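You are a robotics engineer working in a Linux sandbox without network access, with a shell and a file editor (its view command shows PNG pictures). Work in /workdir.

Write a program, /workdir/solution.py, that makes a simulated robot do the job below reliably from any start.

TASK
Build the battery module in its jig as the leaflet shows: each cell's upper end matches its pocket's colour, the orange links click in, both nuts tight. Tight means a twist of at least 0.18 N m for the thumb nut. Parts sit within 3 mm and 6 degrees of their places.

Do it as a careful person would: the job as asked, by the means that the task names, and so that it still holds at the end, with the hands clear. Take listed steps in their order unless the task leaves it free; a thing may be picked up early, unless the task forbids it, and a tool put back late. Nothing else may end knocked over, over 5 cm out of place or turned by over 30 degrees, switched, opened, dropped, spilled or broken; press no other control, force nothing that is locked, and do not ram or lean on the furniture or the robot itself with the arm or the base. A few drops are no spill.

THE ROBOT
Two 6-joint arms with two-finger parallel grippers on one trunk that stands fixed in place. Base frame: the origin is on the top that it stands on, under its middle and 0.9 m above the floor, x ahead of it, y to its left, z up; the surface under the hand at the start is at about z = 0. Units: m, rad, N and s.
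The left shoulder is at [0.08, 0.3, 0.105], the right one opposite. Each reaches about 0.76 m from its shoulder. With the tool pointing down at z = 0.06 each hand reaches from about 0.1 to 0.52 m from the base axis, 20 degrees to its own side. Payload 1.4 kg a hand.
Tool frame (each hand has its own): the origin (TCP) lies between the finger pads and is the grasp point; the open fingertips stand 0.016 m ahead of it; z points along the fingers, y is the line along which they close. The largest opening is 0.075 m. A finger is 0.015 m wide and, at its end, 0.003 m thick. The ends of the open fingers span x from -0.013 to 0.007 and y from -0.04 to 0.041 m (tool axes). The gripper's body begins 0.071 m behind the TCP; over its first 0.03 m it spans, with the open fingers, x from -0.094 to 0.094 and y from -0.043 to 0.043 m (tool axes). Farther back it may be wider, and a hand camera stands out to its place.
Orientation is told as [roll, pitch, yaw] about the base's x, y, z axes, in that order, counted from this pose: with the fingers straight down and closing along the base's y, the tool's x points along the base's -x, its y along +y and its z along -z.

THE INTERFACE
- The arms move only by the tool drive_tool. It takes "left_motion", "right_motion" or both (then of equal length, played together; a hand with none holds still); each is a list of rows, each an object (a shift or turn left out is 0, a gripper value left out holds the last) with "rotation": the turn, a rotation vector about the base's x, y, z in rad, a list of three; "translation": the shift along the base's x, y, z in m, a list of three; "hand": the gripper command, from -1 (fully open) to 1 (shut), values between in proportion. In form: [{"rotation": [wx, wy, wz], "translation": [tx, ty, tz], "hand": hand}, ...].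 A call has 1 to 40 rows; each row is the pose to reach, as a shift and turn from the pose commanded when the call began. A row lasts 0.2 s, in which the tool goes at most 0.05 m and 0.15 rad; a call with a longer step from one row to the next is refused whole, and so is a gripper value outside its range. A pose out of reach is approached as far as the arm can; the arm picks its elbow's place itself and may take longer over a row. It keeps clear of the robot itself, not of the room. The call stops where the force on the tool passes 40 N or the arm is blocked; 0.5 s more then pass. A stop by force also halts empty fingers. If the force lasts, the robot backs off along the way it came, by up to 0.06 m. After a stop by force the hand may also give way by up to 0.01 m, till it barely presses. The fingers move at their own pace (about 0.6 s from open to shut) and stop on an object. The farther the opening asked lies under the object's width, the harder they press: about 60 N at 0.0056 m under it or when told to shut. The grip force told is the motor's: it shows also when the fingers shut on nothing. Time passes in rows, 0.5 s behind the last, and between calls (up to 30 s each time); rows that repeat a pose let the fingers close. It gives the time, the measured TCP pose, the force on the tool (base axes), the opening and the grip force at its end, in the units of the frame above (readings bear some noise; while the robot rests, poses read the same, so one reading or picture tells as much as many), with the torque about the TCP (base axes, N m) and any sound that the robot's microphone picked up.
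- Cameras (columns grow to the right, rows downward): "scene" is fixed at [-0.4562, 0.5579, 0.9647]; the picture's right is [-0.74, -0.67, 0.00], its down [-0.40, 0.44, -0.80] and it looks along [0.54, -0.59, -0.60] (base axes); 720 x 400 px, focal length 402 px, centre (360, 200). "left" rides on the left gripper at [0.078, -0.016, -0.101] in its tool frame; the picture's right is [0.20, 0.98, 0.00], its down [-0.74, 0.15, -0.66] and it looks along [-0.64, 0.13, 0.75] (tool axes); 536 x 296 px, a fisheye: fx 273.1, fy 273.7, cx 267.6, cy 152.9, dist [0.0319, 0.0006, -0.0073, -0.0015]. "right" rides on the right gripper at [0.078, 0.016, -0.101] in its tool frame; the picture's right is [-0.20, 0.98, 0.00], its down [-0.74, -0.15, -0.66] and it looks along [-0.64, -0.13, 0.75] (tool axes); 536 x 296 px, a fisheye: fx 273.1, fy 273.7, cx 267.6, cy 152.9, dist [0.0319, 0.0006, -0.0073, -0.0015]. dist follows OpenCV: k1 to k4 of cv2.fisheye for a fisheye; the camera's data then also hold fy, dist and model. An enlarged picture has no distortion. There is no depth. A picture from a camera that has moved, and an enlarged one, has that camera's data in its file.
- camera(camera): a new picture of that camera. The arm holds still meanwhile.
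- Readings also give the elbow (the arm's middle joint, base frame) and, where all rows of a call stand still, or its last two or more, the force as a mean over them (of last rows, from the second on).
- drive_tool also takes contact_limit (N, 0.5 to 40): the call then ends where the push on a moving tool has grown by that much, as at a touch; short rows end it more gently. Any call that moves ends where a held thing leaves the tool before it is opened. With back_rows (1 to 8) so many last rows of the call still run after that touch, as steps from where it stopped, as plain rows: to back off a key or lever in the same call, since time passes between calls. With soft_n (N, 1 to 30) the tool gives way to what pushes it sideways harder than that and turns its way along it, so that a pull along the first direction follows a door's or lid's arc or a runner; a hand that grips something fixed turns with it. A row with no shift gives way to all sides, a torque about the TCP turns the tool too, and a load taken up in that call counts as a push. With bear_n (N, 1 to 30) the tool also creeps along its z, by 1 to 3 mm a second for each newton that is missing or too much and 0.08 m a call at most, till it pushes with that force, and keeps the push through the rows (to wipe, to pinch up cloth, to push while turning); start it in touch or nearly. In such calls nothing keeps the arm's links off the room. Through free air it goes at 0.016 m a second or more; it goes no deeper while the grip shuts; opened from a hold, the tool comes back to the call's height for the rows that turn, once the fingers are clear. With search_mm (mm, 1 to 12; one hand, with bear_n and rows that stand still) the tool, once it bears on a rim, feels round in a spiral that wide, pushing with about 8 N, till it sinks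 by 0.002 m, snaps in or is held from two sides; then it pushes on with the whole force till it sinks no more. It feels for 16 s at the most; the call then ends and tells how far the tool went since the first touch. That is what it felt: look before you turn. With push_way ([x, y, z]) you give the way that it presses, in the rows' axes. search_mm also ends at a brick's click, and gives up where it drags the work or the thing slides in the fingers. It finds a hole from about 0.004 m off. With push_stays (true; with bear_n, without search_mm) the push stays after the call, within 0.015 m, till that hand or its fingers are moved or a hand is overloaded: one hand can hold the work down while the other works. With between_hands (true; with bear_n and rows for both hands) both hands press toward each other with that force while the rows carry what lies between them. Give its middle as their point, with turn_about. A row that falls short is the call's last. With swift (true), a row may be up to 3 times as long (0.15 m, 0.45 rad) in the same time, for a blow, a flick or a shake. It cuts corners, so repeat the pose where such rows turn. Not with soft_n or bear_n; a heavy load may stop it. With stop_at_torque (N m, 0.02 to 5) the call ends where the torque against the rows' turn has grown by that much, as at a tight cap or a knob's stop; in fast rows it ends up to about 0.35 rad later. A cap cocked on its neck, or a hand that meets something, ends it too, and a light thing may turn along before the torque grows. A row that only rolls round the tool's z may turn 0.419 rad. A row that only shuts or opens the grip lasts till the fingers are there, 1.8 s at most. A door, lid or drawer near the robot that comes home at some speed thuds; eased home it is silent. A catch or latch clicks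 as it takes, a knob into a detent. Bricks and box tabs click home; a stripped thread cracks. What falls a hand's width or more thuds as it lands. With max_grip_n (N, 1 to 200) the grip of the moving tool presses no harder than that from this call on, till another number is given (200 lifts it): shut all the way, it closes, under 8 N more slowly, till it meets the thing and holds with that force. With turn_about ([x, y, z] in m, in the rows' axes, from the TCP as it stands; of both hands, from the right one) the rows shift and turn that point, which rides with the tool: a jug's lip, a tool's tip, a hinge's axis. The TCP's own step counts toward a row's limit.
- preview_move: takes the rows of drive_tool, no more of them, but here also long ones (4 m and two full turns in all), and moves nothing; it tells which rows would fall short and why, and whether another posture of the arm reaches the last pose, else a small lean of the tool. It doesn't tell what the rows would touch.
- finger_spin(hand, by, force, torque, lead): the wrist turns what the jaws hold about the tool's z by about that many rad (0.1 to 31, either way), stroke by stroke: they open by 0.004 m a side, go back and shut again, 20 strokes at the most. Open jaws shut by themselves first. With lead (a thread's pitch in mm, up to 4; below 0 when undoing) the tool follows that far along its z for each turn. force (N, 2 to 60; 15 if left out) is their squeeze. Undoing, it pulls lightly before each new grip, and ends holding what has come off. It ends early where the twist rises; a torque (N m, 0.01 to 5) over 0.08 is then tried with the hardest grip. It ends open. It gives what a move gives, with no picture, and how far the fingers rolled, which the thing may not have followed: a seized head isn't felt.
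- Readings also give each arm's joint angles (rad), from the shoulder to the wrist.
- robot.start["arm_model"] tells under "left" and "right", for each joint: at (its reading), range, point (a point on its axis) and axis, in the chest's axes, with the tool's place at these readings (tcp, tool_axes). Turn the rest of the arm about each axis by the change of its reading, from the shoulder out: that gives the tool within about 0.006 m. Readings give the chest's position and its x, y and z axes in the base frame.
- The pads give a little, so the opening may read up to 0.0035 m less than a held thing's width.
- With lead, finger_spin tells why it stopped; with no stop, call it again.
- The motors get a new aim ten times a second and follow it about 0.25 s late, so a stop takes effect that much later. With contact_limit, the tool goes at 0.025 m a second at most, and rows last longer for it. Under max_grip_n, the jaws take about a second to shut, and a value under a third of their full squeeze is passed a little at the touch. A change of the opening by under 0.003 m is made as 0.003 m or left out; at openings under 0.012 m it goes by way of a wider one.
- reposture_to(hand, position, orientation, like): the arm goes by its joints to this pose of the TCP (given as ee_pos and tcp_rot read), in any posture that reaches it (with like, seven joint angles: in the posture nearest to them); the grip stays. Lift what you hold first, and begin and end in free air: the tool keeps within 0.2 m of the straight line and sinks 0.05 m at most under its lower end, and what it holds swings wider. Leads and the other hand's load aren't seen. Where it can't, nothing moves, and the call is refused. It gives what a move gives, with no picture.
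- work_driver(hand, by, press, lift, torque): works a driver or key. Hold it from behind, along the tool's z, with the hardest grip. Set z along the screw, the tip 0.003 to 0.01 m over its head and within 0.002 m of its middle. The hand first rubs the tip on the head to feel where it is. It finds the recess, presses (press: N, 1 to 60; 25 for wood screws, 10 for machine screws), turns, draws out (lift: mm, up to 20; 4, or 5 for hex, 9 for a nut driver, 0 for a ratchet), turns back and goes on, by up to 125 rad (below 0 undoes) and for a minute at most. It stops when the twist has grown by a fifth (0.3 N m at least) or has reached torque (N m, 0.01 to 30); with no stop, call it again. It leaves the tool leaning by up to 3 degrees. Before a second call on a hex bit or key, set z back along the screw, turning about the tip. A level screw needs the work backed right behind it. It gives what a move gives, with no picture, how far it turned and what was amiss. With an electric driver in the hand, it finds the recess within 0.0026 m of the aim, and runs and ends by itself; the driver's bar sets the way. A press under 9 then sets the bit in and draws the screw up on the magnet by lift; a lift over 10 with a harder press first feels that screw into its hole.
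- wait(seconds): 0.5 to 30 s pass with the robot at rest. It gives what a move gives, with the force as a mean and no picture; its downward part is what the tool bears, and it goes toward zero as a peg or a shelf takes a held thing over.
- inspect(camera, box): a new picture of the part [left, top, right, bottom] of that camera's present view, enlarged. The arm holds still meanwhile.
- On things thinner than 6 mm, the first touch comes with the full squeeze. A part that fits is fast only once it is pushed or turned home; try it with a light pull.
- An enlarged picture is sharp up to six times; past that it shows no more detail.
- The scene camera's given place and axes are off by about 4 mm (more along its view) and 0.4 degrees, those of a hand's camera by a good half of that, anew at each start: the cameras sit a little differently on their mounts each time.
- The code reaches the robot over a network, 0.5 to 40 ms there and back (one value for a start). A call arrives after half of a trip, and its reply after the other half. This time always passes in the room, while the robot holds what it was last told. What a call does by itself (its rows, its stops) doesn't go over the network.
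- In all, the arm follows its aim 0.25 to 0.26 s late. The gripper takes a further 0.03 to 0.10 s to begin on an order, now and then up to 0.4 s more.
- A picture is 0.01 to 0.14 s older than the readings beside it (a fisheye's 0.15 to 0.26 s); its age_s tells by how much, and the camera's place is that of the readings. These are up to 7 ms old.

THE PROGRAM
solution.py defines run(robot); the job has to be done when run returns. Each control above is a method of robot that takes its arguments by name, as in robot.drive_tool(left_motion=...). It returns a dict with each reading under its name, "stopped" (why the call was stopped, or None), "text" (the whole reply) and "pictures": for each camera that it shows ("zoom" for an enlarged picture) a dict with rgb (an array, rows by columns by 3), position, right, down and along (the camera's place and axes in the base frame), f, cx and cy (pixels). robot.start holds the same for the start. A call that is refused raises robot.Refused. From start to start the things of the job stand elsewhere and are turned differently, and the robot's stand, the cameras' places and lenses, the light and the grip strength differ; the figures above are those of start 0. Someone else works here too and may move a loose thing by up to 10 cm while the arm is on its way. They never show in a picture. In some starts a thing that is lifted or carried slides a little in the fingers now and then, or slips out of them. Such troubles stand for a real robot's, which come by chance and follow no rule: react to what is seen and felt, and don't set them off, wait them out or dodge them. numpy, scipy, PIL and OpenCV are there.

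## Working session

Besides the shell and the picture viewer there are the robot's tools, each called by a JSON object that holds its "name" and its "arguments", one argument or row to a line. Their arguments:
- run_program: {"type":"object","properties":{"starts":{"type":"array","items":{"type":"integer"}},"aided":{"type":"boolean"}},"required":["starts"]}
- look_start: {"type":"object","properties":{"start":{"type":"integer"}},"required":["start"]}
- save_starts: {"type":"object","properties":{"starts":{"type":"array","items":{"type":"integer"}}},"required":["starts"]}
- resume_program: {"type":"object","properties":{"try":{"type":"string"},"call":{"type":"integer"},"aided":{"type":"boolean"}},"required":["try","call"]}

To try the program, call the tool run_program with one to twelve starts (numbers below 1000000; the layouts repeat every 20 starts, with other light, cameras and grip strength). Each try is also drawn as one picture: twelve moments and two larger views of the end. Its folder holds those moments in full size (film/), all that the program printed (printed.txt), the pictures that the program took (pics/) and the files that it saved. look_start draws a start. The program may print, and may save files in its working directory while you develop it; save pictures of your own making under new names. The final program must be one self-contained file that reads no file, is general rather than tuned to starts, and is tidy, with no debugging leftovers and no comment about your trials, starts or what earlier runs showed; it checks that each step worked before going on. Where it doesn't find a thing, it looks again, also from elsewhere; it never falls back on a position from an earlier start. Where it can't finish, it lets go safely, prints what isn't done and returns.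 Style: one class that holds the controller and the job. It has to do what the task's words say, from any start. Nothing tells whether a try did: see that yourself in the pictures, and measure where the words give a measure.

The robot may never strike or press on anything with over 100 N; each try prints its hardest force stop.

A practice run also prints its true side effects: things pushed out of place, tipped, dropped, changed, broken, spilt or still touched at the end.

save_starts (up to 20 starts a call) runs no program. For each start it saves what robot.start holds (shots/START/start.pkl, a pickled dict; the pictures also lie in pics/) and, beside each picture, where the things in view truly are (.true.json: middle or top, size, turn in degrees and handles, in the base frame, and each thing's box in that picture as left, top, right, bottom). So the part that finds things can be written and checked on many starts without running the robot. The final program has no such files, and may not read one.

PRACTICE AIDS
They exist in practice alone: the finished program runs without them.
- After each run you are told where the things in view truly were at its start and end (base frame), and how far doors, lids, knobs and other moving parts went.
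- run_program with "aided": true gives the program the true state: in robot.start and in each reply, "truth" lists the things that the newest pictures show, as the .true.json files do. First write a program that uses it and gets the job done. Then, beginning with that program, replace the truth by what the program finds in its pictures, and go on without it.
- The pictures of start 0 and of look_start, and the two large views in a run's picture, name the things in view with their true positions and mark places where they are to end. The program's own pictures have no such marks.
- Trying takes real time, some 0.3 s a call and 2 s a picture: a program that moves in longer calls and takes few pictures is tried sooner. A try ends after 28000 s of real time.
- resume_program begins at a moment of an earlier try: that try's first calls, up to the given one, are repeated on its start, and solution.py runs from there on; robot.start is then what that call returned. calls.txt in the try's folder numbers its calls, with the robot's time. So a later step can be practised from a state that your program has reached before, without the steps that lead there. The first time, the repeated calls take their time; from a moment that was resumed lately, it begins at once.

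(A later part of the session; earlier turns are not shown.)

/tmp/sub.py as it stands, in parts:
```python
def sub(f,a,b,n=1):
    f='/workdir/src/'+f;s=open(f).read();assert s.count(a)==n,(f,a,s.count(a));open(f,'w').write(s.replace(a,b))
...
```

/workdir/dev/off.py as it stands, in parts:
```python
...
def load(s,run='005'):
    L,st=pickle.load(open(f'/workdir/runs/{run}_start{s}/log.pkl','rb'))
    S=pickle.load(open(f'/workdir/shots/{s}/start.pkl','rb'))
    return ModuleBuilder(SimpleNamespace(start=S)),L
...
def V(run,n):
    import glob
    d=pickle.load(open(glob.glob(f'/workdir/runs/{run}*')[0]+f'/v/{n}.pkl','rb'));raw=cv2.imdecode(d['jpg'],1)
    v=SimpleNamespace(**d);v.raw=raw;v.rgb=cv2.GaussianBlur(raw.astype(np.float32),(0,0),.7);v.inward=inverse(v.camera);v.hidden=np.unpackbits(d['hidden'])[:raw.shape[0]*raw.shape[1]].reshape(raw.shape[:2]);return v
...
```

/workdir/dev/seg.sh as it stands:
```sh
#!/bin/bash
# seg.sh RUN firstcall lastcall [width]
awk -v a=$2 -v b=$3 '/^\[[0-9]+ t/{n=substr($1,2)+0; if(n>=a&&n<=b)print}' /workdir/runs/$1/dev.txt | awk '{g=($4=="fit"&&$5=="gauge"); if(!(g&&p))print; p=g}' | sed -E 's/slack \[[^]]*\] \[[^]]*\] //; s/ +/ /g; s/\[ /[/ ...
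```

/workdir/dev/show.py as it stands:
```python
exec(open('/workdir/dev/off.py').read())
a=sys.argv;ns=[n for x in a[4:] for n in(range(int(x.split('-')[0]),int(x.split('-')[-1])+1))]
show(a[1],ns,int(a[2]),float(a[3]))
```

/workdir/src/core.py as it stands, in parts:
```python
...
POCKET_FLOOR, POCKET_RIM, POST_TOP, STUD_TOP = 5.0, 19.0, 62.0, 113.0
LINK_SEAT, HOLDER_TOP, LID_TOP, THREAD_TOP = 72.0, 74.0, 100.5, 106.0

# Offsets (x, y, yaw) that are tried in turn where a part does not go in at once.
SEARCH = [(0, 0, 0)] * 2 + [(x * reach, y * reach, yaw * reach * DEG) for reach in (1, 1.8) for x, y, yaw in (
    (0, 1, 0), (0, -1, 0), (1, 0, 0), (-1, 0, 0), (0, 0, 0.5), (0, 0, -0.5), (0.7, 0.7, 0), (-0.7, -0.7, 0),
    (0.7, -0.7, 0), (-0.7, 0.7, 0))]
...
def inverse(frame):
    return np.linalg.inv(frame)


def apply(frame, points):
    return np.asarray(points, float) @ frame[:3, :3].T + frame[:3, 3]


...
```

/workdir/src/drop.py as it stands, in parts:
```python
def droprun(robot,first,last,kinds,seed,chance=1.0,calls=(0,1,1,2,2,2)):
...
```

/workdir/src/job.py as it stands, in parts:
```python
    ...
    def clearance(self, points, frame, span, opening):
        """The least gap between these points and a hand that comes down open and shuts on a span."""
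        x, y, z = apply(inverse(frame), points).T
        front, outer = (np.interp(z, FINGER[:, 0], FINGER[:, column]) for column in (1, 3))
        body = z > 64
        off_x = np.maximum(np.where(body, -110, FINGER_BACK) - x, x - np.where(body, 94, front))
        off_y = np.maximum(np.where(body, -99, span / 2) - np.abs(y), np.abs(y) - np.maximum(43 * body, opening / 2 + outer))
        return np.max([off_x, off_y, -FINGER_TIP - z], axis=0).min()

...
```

```bash
cd /workdir; grep -E "SABOT|DROPPED|PLAN|FAILED|<< take False|let_go False|LOWER False|CHECKPOINT|out of reach" runs/029_start31/dev.txt | cut -c1-230; python3 - <<'E'
import pickle,numpy as np
f,m=pickle.load(open('/workdir/runs/029_start31/fits.pkl','rb'))
F=np.array([np.linalg.norm(x[5]) for x in m]);i=np.argsort(-F)[:8];print([(int(k),m[k][1],m[k][5]) for k in i])
E
python3 dev/show.py 029_start31 2 1 178 175
```

```text
[76 t105 p3] SABOTAGE red cell 8 14
[78 t110 p3] DROPPED {'red cell'} [255.  73. 228.]
[104 t165 p15] PLAN red cell [204, 171, 12, 90, 0, -160] ('left', [187, 219, 21, 0, 0, -70], ([219, -66, 21, 90, 0, 110], [268, -49, 31, 0, 0, -160])) 0.3
[123 t192 p21] PLAN red cell [219, -66, 21, 90, 0, 110] ('left', [273, -47, 30, 0, 35, 20], ([268, -49, 12, 0, 0, 110], [260, -52, 69, 0, -55, 20])) 0.0
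[176 t263 p33] CHECKPOINT 176
[187 t278 p36] SABOTAGE red cell 8 14
[189 t283 p36] DROPPED {'red cell'} [253. 128. 201.]
[237 t376 p58] PLAN red cell [255, 129, 17, 0, 0, 0] ('left', [255, 129, 78, 0, 0, -135], None) 0.0
[284 t429 p71] CHECKPOINT 284
[297 t446 p74] SABOTAGE red cell 3 14
[299 t450 p74] DROPPED {'red cell'} [254. 182. 228.]
[301 t452 p75] PLAN red cell [315, 275, 29, 0, 0, 0] ('left', [315, 275, 90, 0, 0, -45], None) 0.0
[350 t511 p87] CHECKPOINT 350
[363 t526 p90] SABOTAGE red cell 1 8
[365 t530 p90] DROPPED {'red cell'} [297. 365. 176.]
[391 t560 p97] CHECKPOINT 391
[402 t573 p100] SABOTAGE red cell 3 10
[404 t578 p100] DROPPED {'red cell'} [293. 403. 126.]
[430 t608 p107] CHECKPOINT 430
[443 t623 p110] SABOTAGE blue cell 6 18
[445 t628 p110] DROPPED {'blue cell', 'red cell'} [255. 101. 225.]
[447 t631 p111] PLAN blue cell [334, 146, 30, 88, 0, 74] ('left', [383, 132, 41, 0, -2, -16], ([219, -66, 21, 90, 0, 110], [268, -49, 31, 0, 0, 20])) 0.3
[472 t663 p117] PLAN blue cell [220, -66, 21, 90, 0, 110] ('left', [274, -46, 30, 0, 35, 20], ([268, -48, 12, 0, 0, 110], [260, -51, 69, 0, -55, 20])) 0.0
[526 t732 p129] CHECKPOINT 526
[537 t746 p132] SABOTAGE blue cell 3 9
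[539 t750 p132] DROPPED {'blue cell', 'red cell'} [270. -49. 209.]
[568 t792 p139] CHECKPOINT 568
[579 t805 p142] SABOTAGE blue cell 3 10
[581 t809 p142] DROPPED {'blue cell', 'red cell'} [295. 332. 127.]
[609 t841 p149] CHECKPOINT 609
[622 t857 p152] SABOTAGE blue cell 1 8
[624 t861 p152] DROPPED {'blue cell', 'red cell'} [341. 370. 178.]
[652 t892 p159] CHECKPOINT 652
[666 t909 p162] SABOTAGE blue cell 2 16
[668 t914 p162] DROPPED {'blue cell', 'red cell'} [286. 185. 225.]
[678 t934 p167] PLAN blue cell [329, 363, 29, 0, 0, 0] ('left', [329, 363, 90, 0, 0, 22], None) 0.0
[727 t992 p179] CHECKPOINT 727
[(280, 'take', [-16.9, 0.4, 20.5]), (281, 'take', [-12.5, -0.3, 18.4]), (279, 'take', [-14.7, -0.1, 16.6]), (318, 'take', [1.7, 8.0, 16.3]), (319, 'take', [-4.0, 8.6, 15.4]), (278, 'take', [-12.9, 0.2, 12.2]), (317, 'take', [-0.3, 7.8, 12.3]), (277, 'take', [-4.8, -1.7, 9.9])]
```

View /tmp/m.png

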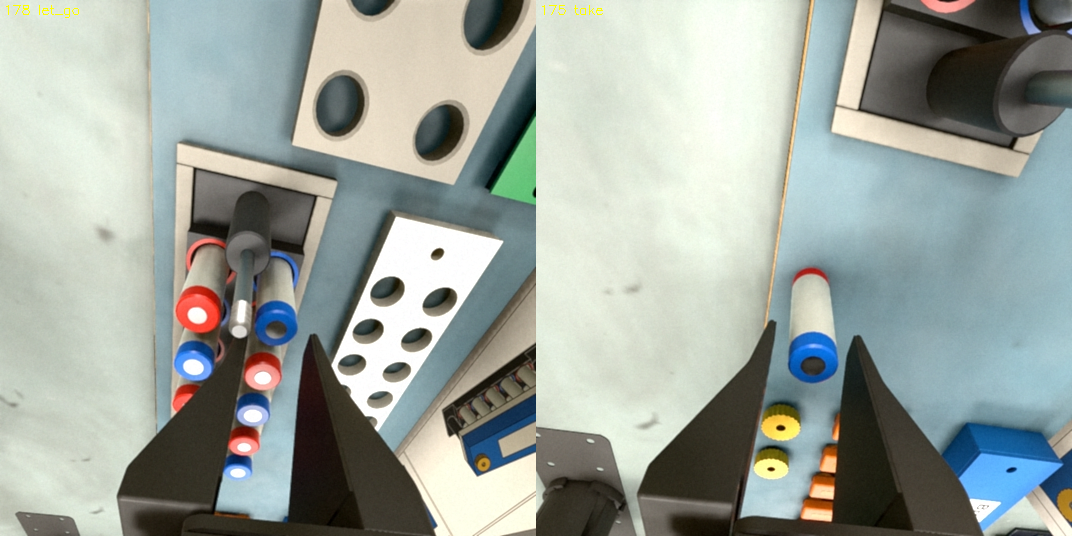

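```bash
cd /workdir; dev/seg.sh 029_start31 445 472 200 | cut -c1-200; dev/seg.sh 029_start31 488 500 200| cut -c1-200; python3 dev/show.py 029_start31 4 0.6 110-117
```

```text
445 p110 l 3 [254.9 101. 224.6] [-8.1 -13.3 -13.2] F [-0.7, 0.5, -1.0] w 1.0 0.2 
445 p110 DROPPED {'blue cell', 'red cell'} [255. 101. 225.]
445 p110 >> survey 
446 p110 l 14 [275.6 92.8 169.5] [2. -2. -89.8] F [-0.8, 1.1, -0.7] w 74.9 0.0 
447 p111 noticed blu(334,146,18)ASTRAY[88, 0, 74] upp(370,128,1)
447 p111 << survey 
447 p111 PLAN blue cell [334, 146, 30, 88, 0, 74] ('left', [383, 132, 41, 0, -2, -16], ([219, -66, 21, 90, 0, 110], [268, -49, 31, 0, 0, 20])) 0.3
447 p111 >> shift blue cell left
447 p111 >> take left blue cell
448 p111 l 13 [382.5 131.8 145.5] [-0.5 -3.4 -16.5] F [-1.9, 0.2, -1.5] w 74.9 0.1 
449 p112 noticed blu(335,148,13)ASTRAY[84, 0, 74] upp(371,130,1)
450 p112 l 7 [375.9 135.9 84.7] [-0. -6.2 -16.5] F [-6.2, 3.3, -2.6] w 26.9 0.1 
451 p112 l 2 [378. 135.1 85.4] [0.1 -6.5 -16.5] F [-5.9, 3.8, -1.7] w 26.9 0.1 
452 p113 fit track 65 0.81 d [-2.8 -0.5 6.5] [1.5 4.9 -0.2]
453 p113 l 4 [381. 133.4 68.1] [0.2 -2.2 -16.7] F [-0.5, 0.7, 0.8] w 26.9 0.2 
454 p113 l 2 [381.1 132.1 65.2] [-0.2 -1.5 -16.7] F [-2.8, 1.5, -0.4] w 26.9 0.0 
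455 p114 fit track 69 0.88 d [0.5 1. -0.2] [0. 0.1 0.3]
456 p114 l 4 [378.1 133.1 52.4] [0. -1.1 -16.3] F [-1.1, -0.3, 4.5] w 26.9 0.0 
457 p114 l 2 [377.3 133.9 50.] [0.1 -1. -16.6] F [-4.3, -0.4, 7.3] w 26.9 0.0 
458 p114 l 2 [376.8 134.1 46.6] [0.1 -1. -16.3] F [-4.8, -1.7, 9.9] w 26.9 0.1 
459 p115 fit track 59 0.76 d [0.3 0.1 -3.9] [0. 0. 0.3]
460 p115 l 2 [376.9 134.2 47.1] [0.1 -0.6 -16.3] F [-12.9, 0.2, 12.2] w 26.6 0.1 
461 p115 l 2 [376.4 134.4 45.7] [-0. -0.4 -16.3] F [-14.7, -0.1, 16.6] w 26.6 0.0 
462 p115 l 2 [377.9 134.2 45.7] [0.2 -0.5 -16.3] F [-16.9, 0.4, 20.5] w 26.6 0.1 
463 p115 l 2 [378.1 135.6 42.6] [0. -0.2 -16.1] F [-12.5, -0.3, 18.4] w 16.8 25.8 {'max_grip_n': 30} 
464 p115 l 6 [376.5 136.4 69.] [0. 0.9 -16.3] F [-0.6, -0.3, -1.4] w 16.8 26.0 
464 p115 << take True
464 p115 >> set_down left
465 p115 l 4 [375.6 137.9 112.7] [0.1 1.3 -16.6] F [0.0, -0.8, -1.1] w 16.8 25.9 
466 p115 l 11 [263.7 -49. 131.2] [-1.9 0.5 19.8] F [-1.2, 0.2, -1.7] w 16.8 26.1 
467 p116 fit gauge 50 0.88 d [1.2 0.9 1.8] [-0. 0. -0.3]
467 p116 noticed lin(303,-133,1) lin(303,-171,1) thu(241,-186,-0) thu(241,-138,-0)
468 p116 l 5 [263.8 -50.9 51.] [-0.4 1. 20.3] F [-0.3, -0.8, -0.5] w 16.8 26.5 
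469 p116 l 7 [263.4 -50.4 33.2] [-0.1 1. 20.5] F [0.7, -1.3, 1.2] w 16.8 26.2 
470 p117 fit gauge 46 0.82 d [-0.3 -0.2 0.8] [0. -0.1 0.1]
471 p117 l 2 [262.8 -49.5 30.4] [0. 1.1 20.5] F [0.5, 0.2, 0.0] w 24.8 0.0 
472 p117 l 6 [263.4 -49.2 58.7] [0.1 1.1 20.5] F [-0.1, -1.3, 0.1] w 24.8 0.0 
472 p117 << set_down 
472 p117 << shift 
472 p117 PLAN blue cell [220, -66, 21, 90, 0, 110] ('left', [274, -46, 30, 0, 35, 20], ([268, -48, 12, 0, 0, 110], [260, -51, 69, 0, -55, 20])) 0.0
472 p117 >> shift blue cell left
472 p117 >> take left blue cell
488 p121 l 2 [275.2 -47.2 33.1] [-2.4 35.6 18.7] F [-2.4, -2.3, 1.9] w 26.6 0.1 
489 p121 l 2 [275. -47.1 32.6] [-2.1 35.6 18.7] F [-4.7, 0.2, 1.6] w 17.1 28.0 {'max_grip_n': 30} 
490 p121 l 6 [274.2 -47.1 56.] [-5. 34. 17.3] F [-7.2, 5.1, -2.4] w 17.1 28.1 
490 p121 << take True
490 p121 >> set_down left
491 p121 l 8 [275.7 -48.1 210.2] [-30.4 25.1 6.4] F [-0.5, -1.8, -0.7] w 17.1 28.1 
492 p121 l 16 [260.6 -52.5 225.5] [-29.1 -53.9 39.9] F [0.4, 1.3, -0.5] w 17.1 28.4 
493 p122 fit gauge 44 0.75 d [1.2 0.4 -0.2] [-0.2 0.8 -0.3]
493 p122 noticed 
494 p122 l 8 [255.8 -51.2 87.3] [0.5 -57.4 17.9] F [0.5, 1.5, 0.1] w 17.1 27.3 
495 p122 l 7 [256.4 -53.1 70.3] [-0.2 -57.5 18.5] F [0.2, -3.0, 1.8] w 17.1 28.0 
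496 p123 fit gauge 43 0.74 d [-0.3 -0.1 0.2] [1.2 -1.5 0.]
497 p123 l 2 [255.8 -52.1 68.] [0.1 -57.6 18.2] F [0.3, 5.2, -0.9] w 25.2 0.1 
498 p123 l 6 [255.6 -49.6 96.6] [0.8 -57.7 17.6] F [0.0, -0.1, 0.5] w 25.2 0.0 
498 p123 << set_down 
498 p123 << shift 
498 p123 >> take left blue cell
499 p123 l 6 [257.1 -49.3 191.4] [-20.5 -55.5 34.2] F [0.4, 1.3, -0.7] w 25.2 0.1 
500 p123 l 22 [297.6 296.1 169.9] [1.7 -0.8 -89.8] F [0.6, -1.5, 0.2] w 74.5 0.1 
```

View /tmp/m.png

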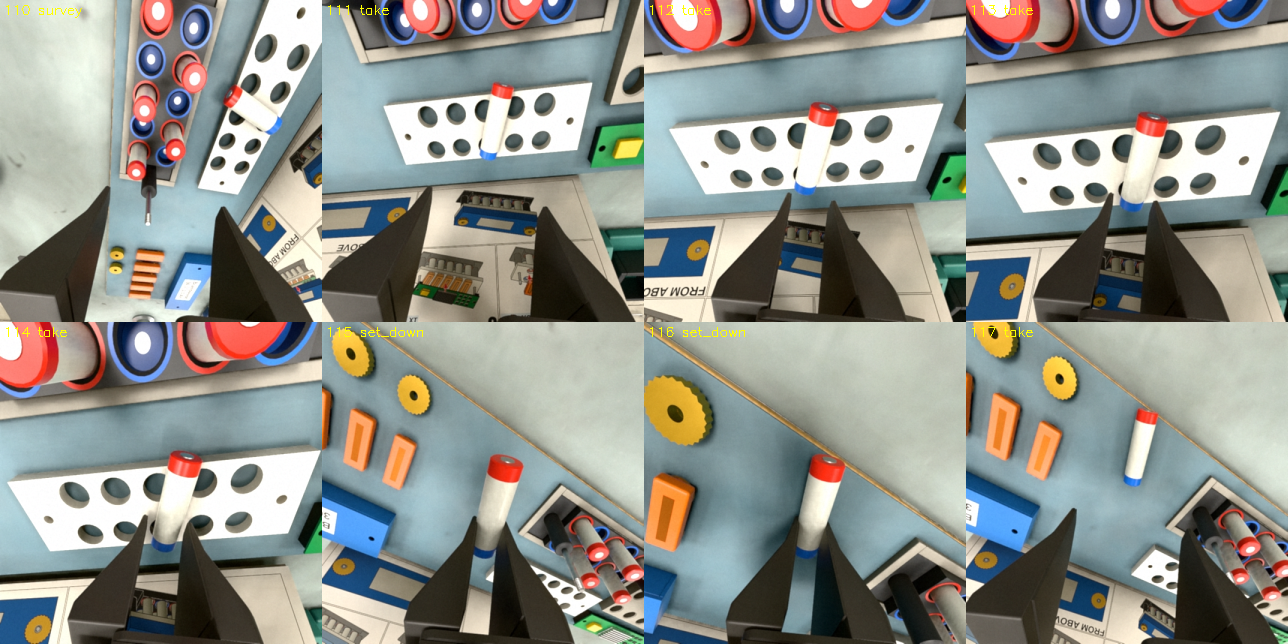

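```bash
cd /workdir; python3 - <<'E'
import json,glob
for s in (0,1,7):
    names={}
    for f in glob.glob(f'shots/{s}/**/*.true.json',recursive=True):
        d=json.load(open(f))
        d=d if isinstance(d,list) else d.get('things',d)
        for t in d:
            names[t['name']]=t
    for n,t in names.items():
        if not any(w in n for w in('cell link','module cell','nut')): print(s,n,{k:v for k,v in t.items() if k not in('name','box')})
E
```

```text
0 upper cell holder {'centre': [0.356, 0.127, 0.018], 'size': [0.19, 0.06, 0.012], 'yaw': -90.0, 'tilt': 0, 'foot_top_z': [0.012, 0.024]}
0 protection board {'centre': [0.386, 0.329, 0.023], 'size': [0.176, 0.044, 0.022], 'yaw': -90.0, 'tilt': 0, 'foot_top_z': [0.012, 0.034]}
0 module lid {'centre': [0.382, -0.214, 0.026], 'size': [0.19, 0.06, 0.027], 'yaw': -90.0, 'tilt': 0, 'foot_top_z': [0.012, 0.039]}
1 upper cell holder {'centre': [0.356, 0.127, 0.018], 'size': [0.19, 0.06, 0.012], 'yaw': -90.0, 'tilt': 0, 'foot_top_z': [0.012, 0.024]}
1 protection board {'centre': [0.386, 0.329, 0.023], 'size': [0.176, 0.044, 0.022], 'yaw': -90.0, 'tilt': 0, 'foot_top_z': [0.012, 0.034]}
1 module lid {'centre': [0.382, -0.214, 0.026], 'size': [0.19, 0.06, 0.027], 'yaw': -90.0, 'tilt': 0, 'foot_top_z': [0.012, 0.039]}
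7 upper cell holder {'centre': [0.356, 0.127, 0.018], 'size': [0.19, 0.06, 0.012], 'yaw': -90.0, 'tilt': 0, 'foot_top_z': [0.012, 0.024]}
7 protection board {'centre': [0.386, 0.329, 0.023], 'size': [0.176, 0.044, 0.022], 'yaw': -90.0, 'tilt': 0, 'foot_top_z': [0.012, 0.034]}
7 module lid {'centre': [0.382, -0.214, 0.026], 'size': [0.19, 0.06, 0.027], 'yaw': -90.0, 'tilt': 0, 'foot_top_z': [0.012, 0.039]}
```

```bash
cd /workdir; python3 dev/show.py 027_start114 4 0.6 0-11; cat dev/off.py | head -40
```

```text
import pickle,sys,time
exec(open('/workdir/src/core.py').read());exec(open('/workdir/src/ctl.py').read())
np.set_printoptions(precision=2,suppress=True,linewidth=170)
def load(s,run='005'):
    L,st=pickle.load(open(f'/workdir/runs/{run}_start{s}/log.pkl','rb'))
    S=pickle.load(open(f'/workdir/shots/{s}/start.pkl','rb'))
    return ModuleBuilder(SimpleNamespace(start=S)),L
def vw(b,l): b.readings=l['read'];return b.new_view(l['h'],l['pic'])
def draw(view,items=(),sc=1.,mask=False,gam=1):
    im=(255*(np.clip(view.rgb[...,::-1],0,255)/255)**gam).astype(np.uint8)
    if mask:im[view.hidden>0]=im[view.hidden>0]//2+np.uint8([60,0,60])
    im=cv2.resize(im,None,fx=sc,fy=sc,interpolation=cv2.INTER_CUBIC if sc>1 else cv2.INTER_AREA)
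    for look,T in items:
        P=look(apply(inverse(T),view.camera[:3,3]))[:,:3] if callable(look) else look
        for u in project(view,apply(T,P)):
            if np.abs(u).max()<3000: cv2.circle(im,tuple(np.round(((u+.5)*sc-.5)*16).astype(int)),12,(0,255,0),-1,cv2.LINE_AA,4)
    return im
def grid(ims,cols,out='/tmp/m.png'):
    ims=list(ims)+[np.zeros_like(ims[0])]*(-len(ims)%cols);cv2.imwrite(out,np.vstack([np.hstack(ims[i:i+cols]) for i in range(0,len(ims),cols)]))
def V(run,n):
    import glob
    d=pickle.load(open(glob.glob(f'/workdir/runs/{run}*')[0]+f'/v/{n}.pkl','rb'));raw=cv2.imdecode(d['jpg'],1)
    v=SimpleNamespace(**d);v.raw=raw;v.rgb=cv2.GaussianBlur(raw.astype(np.float32),(0,0),.7);v.inward=inverse(v.camera);v.hidden=np.unpackbits(d['hidden'])[:raw.shape[0]*raw.shape[1]].reshape(raw.shape[:2]);return v
def show(run,ns,cols,sc=.7,gam=1,out='/tmp/m.png'):
    ims=[]
    for n in ns:
        v=V(run,n);v.rgb=v.raw;im=draw(v,sc=sc,gam=gam);cv2.putText(im,f'{n} {v.tag}',(3,14),0,.45,(0,255,255),1);ims.append(im)
    grid(ims,cols,out)
def bundle(views,model,par,T0,free,sig=(.5,.5,.4,.1*DEG,.1*DEG,.2*DEG),Ws=(12,8,5,3,2,2),thr=None):
    par=dict(par);n=len(free);x=np.r_[[par[k] for k in free],np.zeros(3+6*len(views))]
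    def un(x):
        g=SimpleNamespace(**dict(par,**dict(zip(free,x))));T=T0@pose(x[n:n+2],x[n+2])
        return g,[T@from_twist(x[n+3+6*j:][:6]) for j in range(len(views))]
    for W in Ws:
        g,Ts=un(x);ms=[]
        for v,T in zip(views,Ts):
            eye=apply(inverse(T),v.camera[:3,3]);E=model(g,eye);k=in_sight(v,project(v,apply(T,E[:,:3])));P,q,nn,ok=match_edges(v,E,T,W);ms.append((eye,np.where(k)[0][ok],q[ok],nn[ok]))
        def f(x):
            g,Ts=un(x);r=np.concatenate([((project(v,apply(T,model(g,eye)[i,:3]))-q)*nn).sum(1) for v,T,(eye,i,q,nn) in zip(views,Ts,ms)]);c=W/6
            return np.r_[np.sign(r)*c*np.sqrt(np.log1p((r/c)**2)),(x[n+3:].reshape(-1,6)/sig).ravel()*.5,(x[:n]-[par[k] for k in free])*.02]
```

View /tmp/m.png

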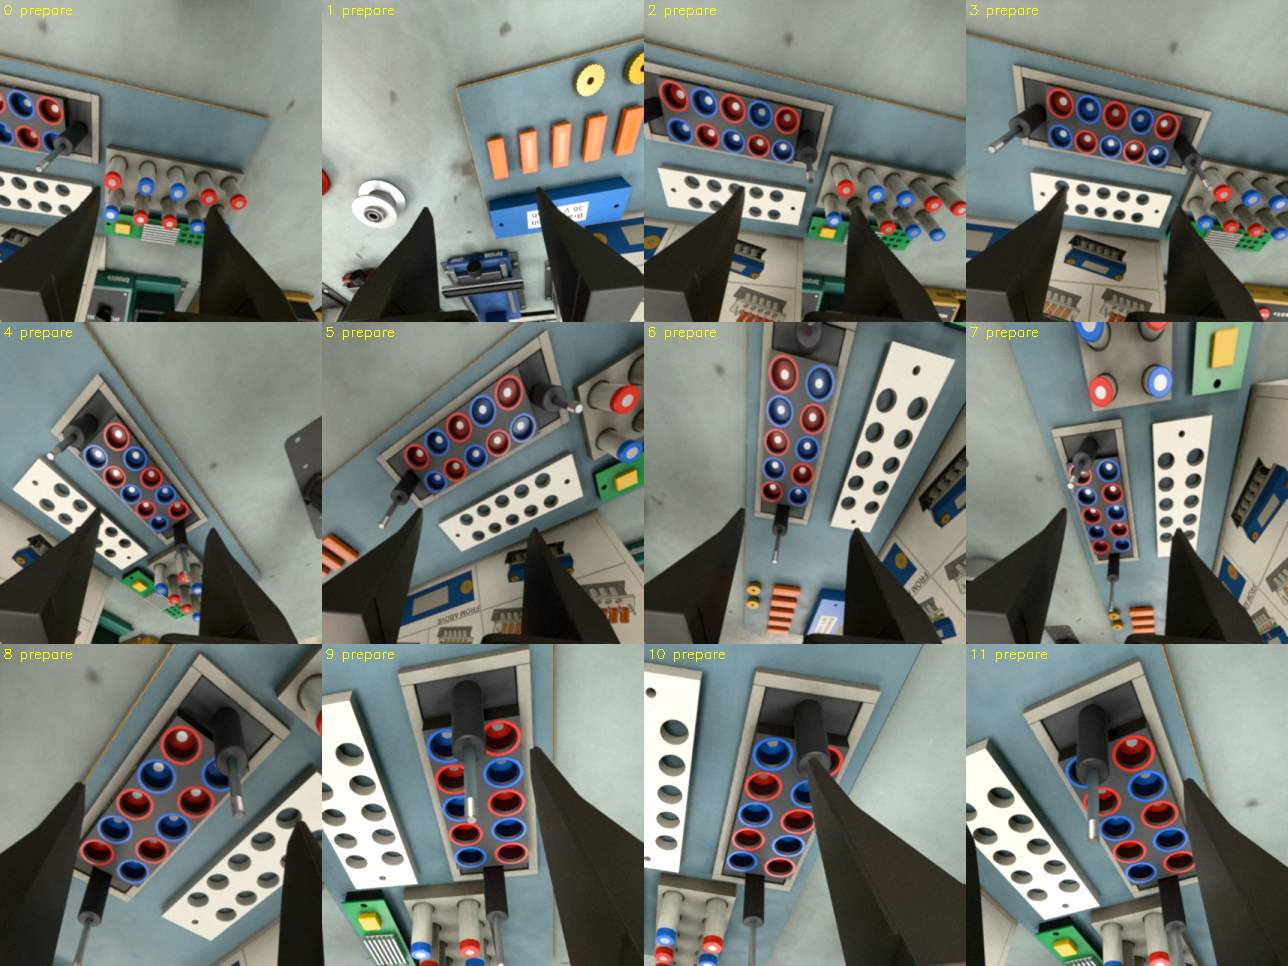

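```bash
cd /workdir; cat > /tmp/t3.py <<'E'
exec(open('/workdir/dev/off.py').read())
sift=cv2.SIFT_create();pts=[]
vs=[V('029_start31',n) for n in list(range(3,15))+list(range(36,58))+[110,111,112,113]]
fe=[sift.detectAndCompute(cv2.cvtColor(v.raw,cv2.COLOR_RGB2GRAY),(1-v.hidden).astype(np.uint8)) for v in vs]
base=vs[0].base
for i,j in itertools.combinations(range(len(vs)),2):
    a,b=vs[i],vs[j]
    if not 35<np.linalg.norm(a.camera[:3,3]-b.camera[:3,3])<260: continue
    for m,n in cv2.BFMatcher().knnMatch(fe[i][1],fe[j][1],k=2):
        if m.distance<.65*n.distance:
            R=[]
            for v,p in((a,fe[i][0][m.queryIdx].pt),(b,fe[j][0][m.trainIdx].pt)):
                r=v.camera[:3,:3]@np.r_[(np.array(p)-v.centre)/v.focal,1];R.append(r/np.linalg.norm(r))
            t=np.linalg.lstsq(np.c_[R[0],-R[1]],b.camera[:3,3]-a.camera[:3,3],rcond=None)[0]
            p,q=a.camera[:3,3]+t[0]*R[0],b.camera[:3,3]+t[1]*R[1]
            if np.linalg.norm(p-q)<4 and min(t)>50 and R[0]@R[1]<.985: pts.append(apply(inverse(base),(p+q)/2))
P=np.array(pts);P=P[(P[:,0]>140)&(P[:,0]<400)];print(len(P),base[:3,3])
for x in range(140,330,15):
    k=(P[:,0]>=x)&(P[:,0]<x+15)&(P[:,1]<100)
    if k.sum(): print(x,k.sum(),np.percentile(P[k,2],[10,50,90]),P[k,1].min().round(),P[k,1].max().round())
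E
python3 /tmp/t3.py; python3 - <<'E'
from PIL import Image
im=Image.open('/workdir/start0/pics/000_scene.png').crop((270,90,470,260)).resize((1200,1020),Image.BICUBIC);im.save('/tmp/m.png')
E
```

```text
2365 [270.62 128.03  12.  ]
140 35 [  1.16  24.84 135.42] -344.0 65.0
155 65 [  0.98  49.96 142.15] -257.0 73.0
170 504 [16.22 27.82 69.92] -289.0 71.0
185 1241 [ 34.43  79.83 113.7 ] -300.0 94.0
200 272 [ 83.98 115.37 132.93] -280.0 90.0
215 47 [ -8.24  92.27 110.47] -541.0 60.0
230 10 [-83.98  78.53 100.27] -144.0 89.0
245 2 [102.53 104.9  107.28] 35.0 50.0
260 5 [ 1.82 54.46 82.86] -325.0 37.0
275 4 [-35.99  -2.84  -0.26] 14.0 76.0
320 1 [-16.54 -16.54 -16.54] -24.0 -24.0
```

View /tmp/m.png

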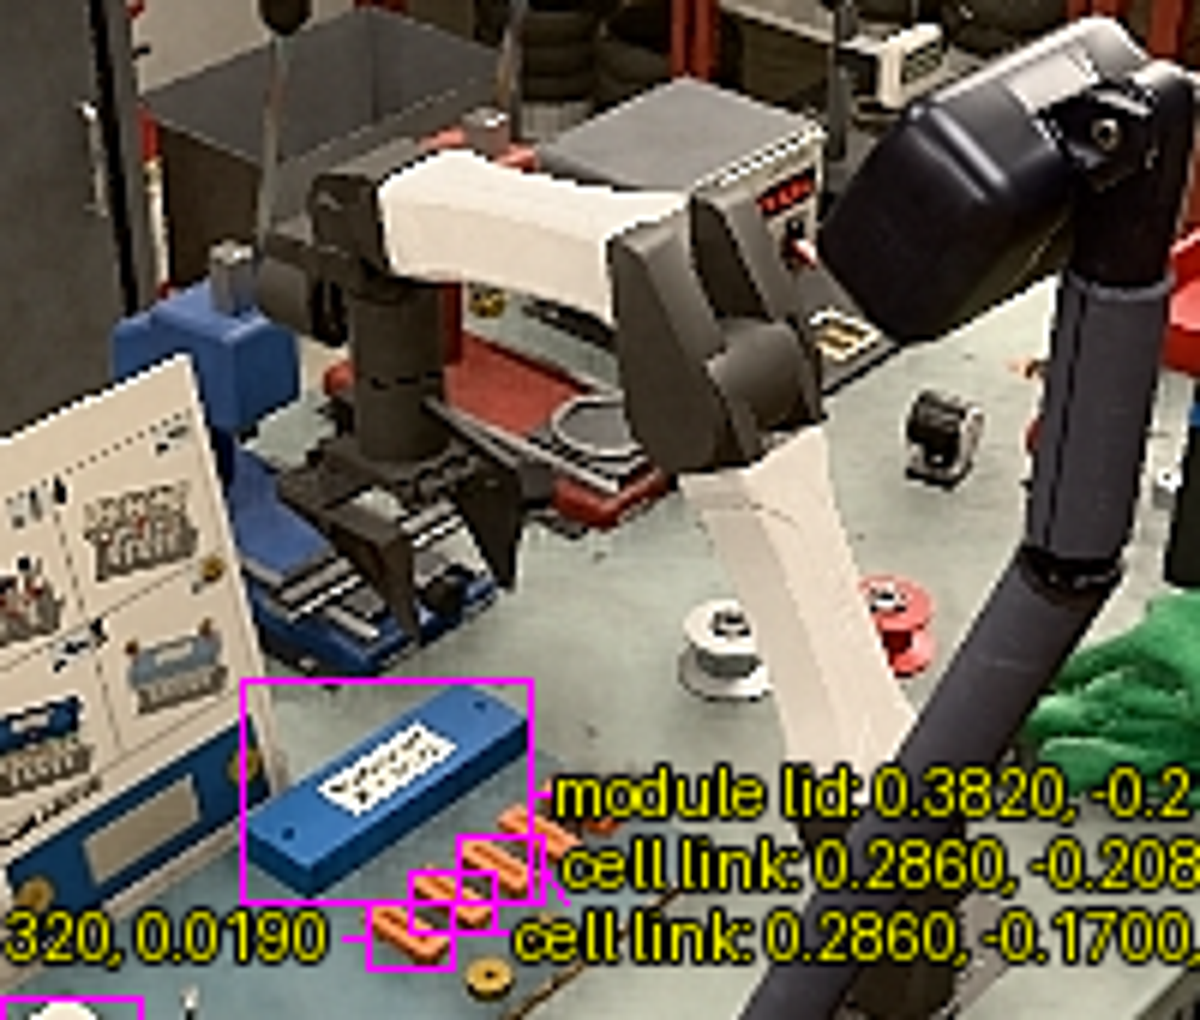

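```bash
cd /workdir/src; python3 - <<'E'
exec(open('/tmp/sub.py').read())
sub('core.py','''LINK_SEAT, HOLDER_TOP, LID_TOP, THREAD_TOP = 72.0, 74.0, 100.5, 106.0
''','''LINK_SEAT, HOLDER_TOP, LID_TOP, THREAD_TOP = 72.0, 74.0, 100.5, 106.0

# The room behind the jig that the hands keep out of, since the leaflet stands there.
LEAFLET = np.array([[168 + 0.27 * z, y, z] for z in range(0, 271, 18) for y in range(-320, 121, 20)])
''')
sub('job.py','''        x, y, z = apply(inverse(frame), points).T
        front, outer''','''        x, y, z = apply(inverse(frame), np.vstack([points, apply(self.base, LEAFLET)])).T
        front, outer''')
E
cat > x5.py <<'E'
RESUME='025_start31/ck_fit_holder.pkl'
def run(robot): droprun(robot,'fit_links','fit_nuts',('link','protection board','lid','thumb nut'),2,calls=(0,1,2,2,2,2))
E
./mk.sh job.py devtail.py drop.py x5.py
```

```text
(no output)
```

{"name": "resume_program", "arguments": {
  "try": "025_start31",
  "call": 330
}}

```text
start 31: the program ran to its end; ended at 1677 s after 702 calls; force stops 0; side effects: none; picture: runs/030_start31/film.png
truly, at the start (base frame, m): module cell middle [0.284, 0.401, 0.045], turned -90.0 degrees; module cell middle [0.284, 0.329, 0.045], turned -90.0 degrees; module cell middle [0.284, 0.365, 0.045], turned -90.0 degrees; module cell middle [0.284, 0.293, 0.045], turned -90.0 degrees; module cell middle [0.284, 0.257, 0.045], turned -90.0 degrees; module cell middle [0.328, 0.401, 0.045], turned -90.0 degrees; module cell middle [0.328, 0.329, 0.045], turned -90.0 degrees; module cell middle [0.328, 0.365, 0.045], turned -90.0 degrees; module cell middle [0.328, 0.293, 0.045], turned -90.0 degrees; module cell middle [0.328, 0.257, 0.045], turned -90.0 degrees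; upper cell holder middle [0.356, 0.127, 0.018], turned -90.0 degrees; protection board middle [0.386, 0.329, 0.023], turned -90.0 degrees; module lid middle [0.382, -0.214, 0.026], turned -90.0 degrees; cell link middle [0.286, -0.132, 0.019], turned -90.0 degrees; cell link middle [0.286, -0.17, 0.019], turned -90.0 degrees; cell link middle [0.286, -0.208, 0.019], turned -90.0 degrees
truly, at the end (base frame, m): module cell middle [0.272, 0.155, 0.05], turned -89.0 degrees; module cell middle [0.272, 0.071, 0.05], turned -120.0 degrees; module cell middle [0.272, 0.099, 0.05], turned -44.0 degrees; module cell middle [0.239, 0.155, 0.05], turned -90.0 degrees; module cell middle [0.239, 0.071, 0.05], turned -115.0 degrees; module cell middle [0.271, 0.183, 0.05], turned -90.0 degrees; module cell middle [0.239, 0.183, 0.05], turned -90.0 degrees; module cell middle [0.272, 0.127, 0.05], turned -90.0 degrees; module cell middle [0.239, 0.127, 0.05], turned -90.0 degrees; module cell middle [0.239, 0.099, 0.05], turned 2.0 degrees; upper cell holder middle [0.255, 0.128, 0.08], turned -90.0 degrees; protection board middle [0.316, 0.143, 0.028], turned -78.0 degrees; module lid middle [0.382, -0.214, 0.026], turned -90.0 degrees; cell link middle [0.255, 0.072, 0.089], turned -90.0 degrees; cell link middle [0.255, 0.1, 0.089], turned -89.0 degrees; cell link middle [0.255, 0.128, 0.089], turned -89.0 degrees
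ok link 78; ok link 70; ok link 97; ok link 70; FAILED link 683 no link could be taken; FAILED protection board 1032 no protection board could be taken; RuntimeError: no protection board could be taken
cpu 317 pics 235
```

```bash
cd /workdir; grep -E "SABOT|DROPPED|PLAN|FAILED|<< take False|let_go False|LOWER False|CHECKPOINT|out of reach" runs/030_start31/dev.txt | cut -c1-230
```

```text
[344 t429 p3] SABOTAGE link 3 10
[346 t435 p3] DROPPED {'link'} [ 301. -125.   83.]
[408 t520 p14] CHECKPOINT 408
[421 t539 p17] SABOTAGE link 6 15
[423 t546 p17] DROPPED {'link'} [240. -72. 127.]
[478 t624 p28] CHECKPOINT 478
[516 t677 p36] SABOTAGE link 0 15
[518 t681 p36] DROPPED {'link'} [270. 126. 162.]
[575 t778 p51] CHECKPOINT 575
[606 t823 p59] SABOTAGE link 1 8
[608 t828 p59] DROPPED {'link'} [236. -74. 140.]
[645 t886 p65] CHECKPOINT 645
[679 t933 p73] SABOTAGE link 8 17
[681 t940 p73] DROPPED {'link'} [267. 185. 185.]
[683 t942 p74] PLAN link [136, 80, 14, 178, 1, -43] None 0.1
[683 t942 p74] FAILED Traceback (most recent call last):
[684 t946 p74] CHECKPOINT 684
[699 t965 p78] SABOTAGE protection board 11 17
[701 t972 p78] DROPPED {'link', 'protection board'} [269. 131. 195.]
[716 t995 p85] << take False
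[737 t1039 p95] << take False
[758 t1084 p105] << take False
[779 t1130 p115] << take False
[801 t1174 p125] << take False
[822 t1218 p135] << take False
[843 t1261 p145] << take False
[864 t1306 p155] << take False
[885 t1351 p165] << take False
[906 t1397 p175] << take False
[927 t1444 p185] << take False
[948 t1490 p195] << take False
[969 t1537 p205] << take False
[990 t1583 p215] << take False
[1011 t1629 p225] << take False
[1032 t1674 p235] << take False
[1032 t1674 p235] FAILED Traceback (most recent call last):
```

```bash
cd /workdir; dev/seg.sh 030_start31 699 740 200 | cut -c1-170; python3 dev/show.py 030_start31 4 0.6 73 78-88
```

```text
699 p78 l 4 [396.8 334.1 121.] [-1. -0.2 -89.2] F [-0.8, -0.1, -1.1] w 33.3 28.1 
699 p78 SABOTAGE protection board 11 17
701 p78 l 3 [268.9 131.5 195.] [6.1 -5.9 -89.9] F [0.2, -1.0, -1.0] w 0.0 25.2 
701 p78 DROPPED {'link', 'protection board'} [269. 131. 195.]
701 p78 >> survey 
702 p78 l 4 [286.6 123.3 167.] [1.8 -1.1 -90.1] F [-2.9, 1.7, -1.6] w 74.9 0.0 
703 p79 noticed lin(136,80,2)ASTRAY[178, 0, -41]
704 p79 l 16 [277.9 149. 166.7] [-0.8 -1.4 -0.3] F [1.0, -1.3, 0.5] w 74.9 0.0 
705 p80 noticed 
706 p80 l 9 [288.5 139. 167.1] [0.4 -2.4 -44.8] F [-0.6, 0.9, -0.5] w 74.9 0.1 
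707 p81 noticed 
708 p81 l 16 [278.5 111.1 167.] [1.3 -0.2 -134.7] F [2.1, 0.7, 0.2] w 74.9 0.0 
709 p82 noticed pro(329,149,-1)
709 p82 << survey 
709 p82 >> study_module
710 p82 l 9 [269.1 129.3 150.3] [-0.1 0.1 -89.8] F [-1.2, 1.1, -1.2] w 74.9 0.1 
711 p82 l 3 [269.1 129.3 150.3] [-0.1 0.1 -89.8] F [-1.1, 1.1, -0.8] w 74.9 0.2 
712 p83 fit refine_base 103 0.98 d [0.5 0.5 -0.2] [-0. 0. 0.4]
712 p83 << study_module 
712 p83 >> take left protection board
713 p83 l 3 [268.8 129.7 155.3] [-0.1 0.1 -89.8] F [-1.1, 0.5, -1.3] w 74.9 0.0 
714 p83 l 5 [328.5 149.7 168.] [2.3 -2.1 -77.7] F [-1.3, 0.4, 0.3] w 74.9 0.1 
715 p84 noticed lin(264,87,22)ASTRAY[91, 3, -1]
716 p85 fit track 58 0.47 d [2.1 -1.9 -2.2] [0.1 0. 0.6]
716 p85 << take False
716 p85 >> survey 
717 p85 l 4 [348.5 141.4 167.3] [3.2 -1.8 -89.9] F [-1.6, 1.4, -1.4] w 74.9 0.1 
718 p86 noticed 
719 p86 l 16 [337.7 168.8 166.7] [-1.5 -3.1 -0.2] F [1.5, -0.8, 0.7] w 74.9 0.1 
720 p87 noticed 
721 p87 l 9 [349.5 157.3 168.2] [1.5 -4.3 -44.8] F [-0.9, 1.0, -0.7] w 74.9 0.1 
722 p88 noticed 
723 p88 l 16 [338.4 128.3 166.7] [1.6 0.3 -135.1] F [1.8, -0.7, 0.5] w 74.9 0.0 
724 p89 noticed 
725 p89 l 22 [270.7 329.3 167.4] [0.3 -1.7 -0.4] F [1.4, 0.4, -0.1] w 74.9 0.0 
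726 p90 noticed 
727 p90 l 16 [359.9 330. 169.2] [1.6 0.1 -89.8] F [2.2, -1.2, 1.3] w 74.9 0.0 
728 p91 noticed 
729 p91 l 11 [339. 131.6 167.4] [2.9 -1.8 -90.1] F [-0.5, 0.8, -1.5] w 74.9 0.1 
730 p92 noticed pro(330,148,-1)
730 p92 << survey 
730 p92 >> study_module
731 p92 l 5 [271.3 128.2 149.] [0.1 -0.1 -89.] F [0.5, -0.4, 0.0] w 74.9 0.0 
732 p92 l 3 [270.3 128.5 148.6] [-0.1 0. -89.] F [1.3, -0.4, 0.9] w 74.9 0.0 
733 p93 fit refine_base 107 0.99 d [-0.6 -0.6 -0.] [0. 0. -0.2]
733 p93 << study_module 
733 p93 >> take left protection board
734 p93 l 3 [270.5 128.5 154.4] [0. -0.1 -89.] F [-1.2, 0.7, -0.5] w 74.9 0.2 
735 p93 l 5 [330.2 147.3 168.6] [2.3 -2.3 -77.4] F [0.0, -0.2, 0.9] w 74.9 0.0 
736 p94 noticed 
737 p95 fit track 62 0.5 d [1.8 -1.1 -2.6] [0.1 0. 0.4]
737 p95 << take False
737 p95 >> survey 
738 p95 l 4 [350.4 140.2 168.2] [3.3 -1.7 -89.9] F [-1.6, 1.4, -0.7] w 74.9 0.0 
739 p96 noticed 
740 p96 l 16 [338.3 165.9 166.3] [-1.5 -3.3 -0.3] F [1.3, -1.2, 0.3] w 74.9 0.1 
```

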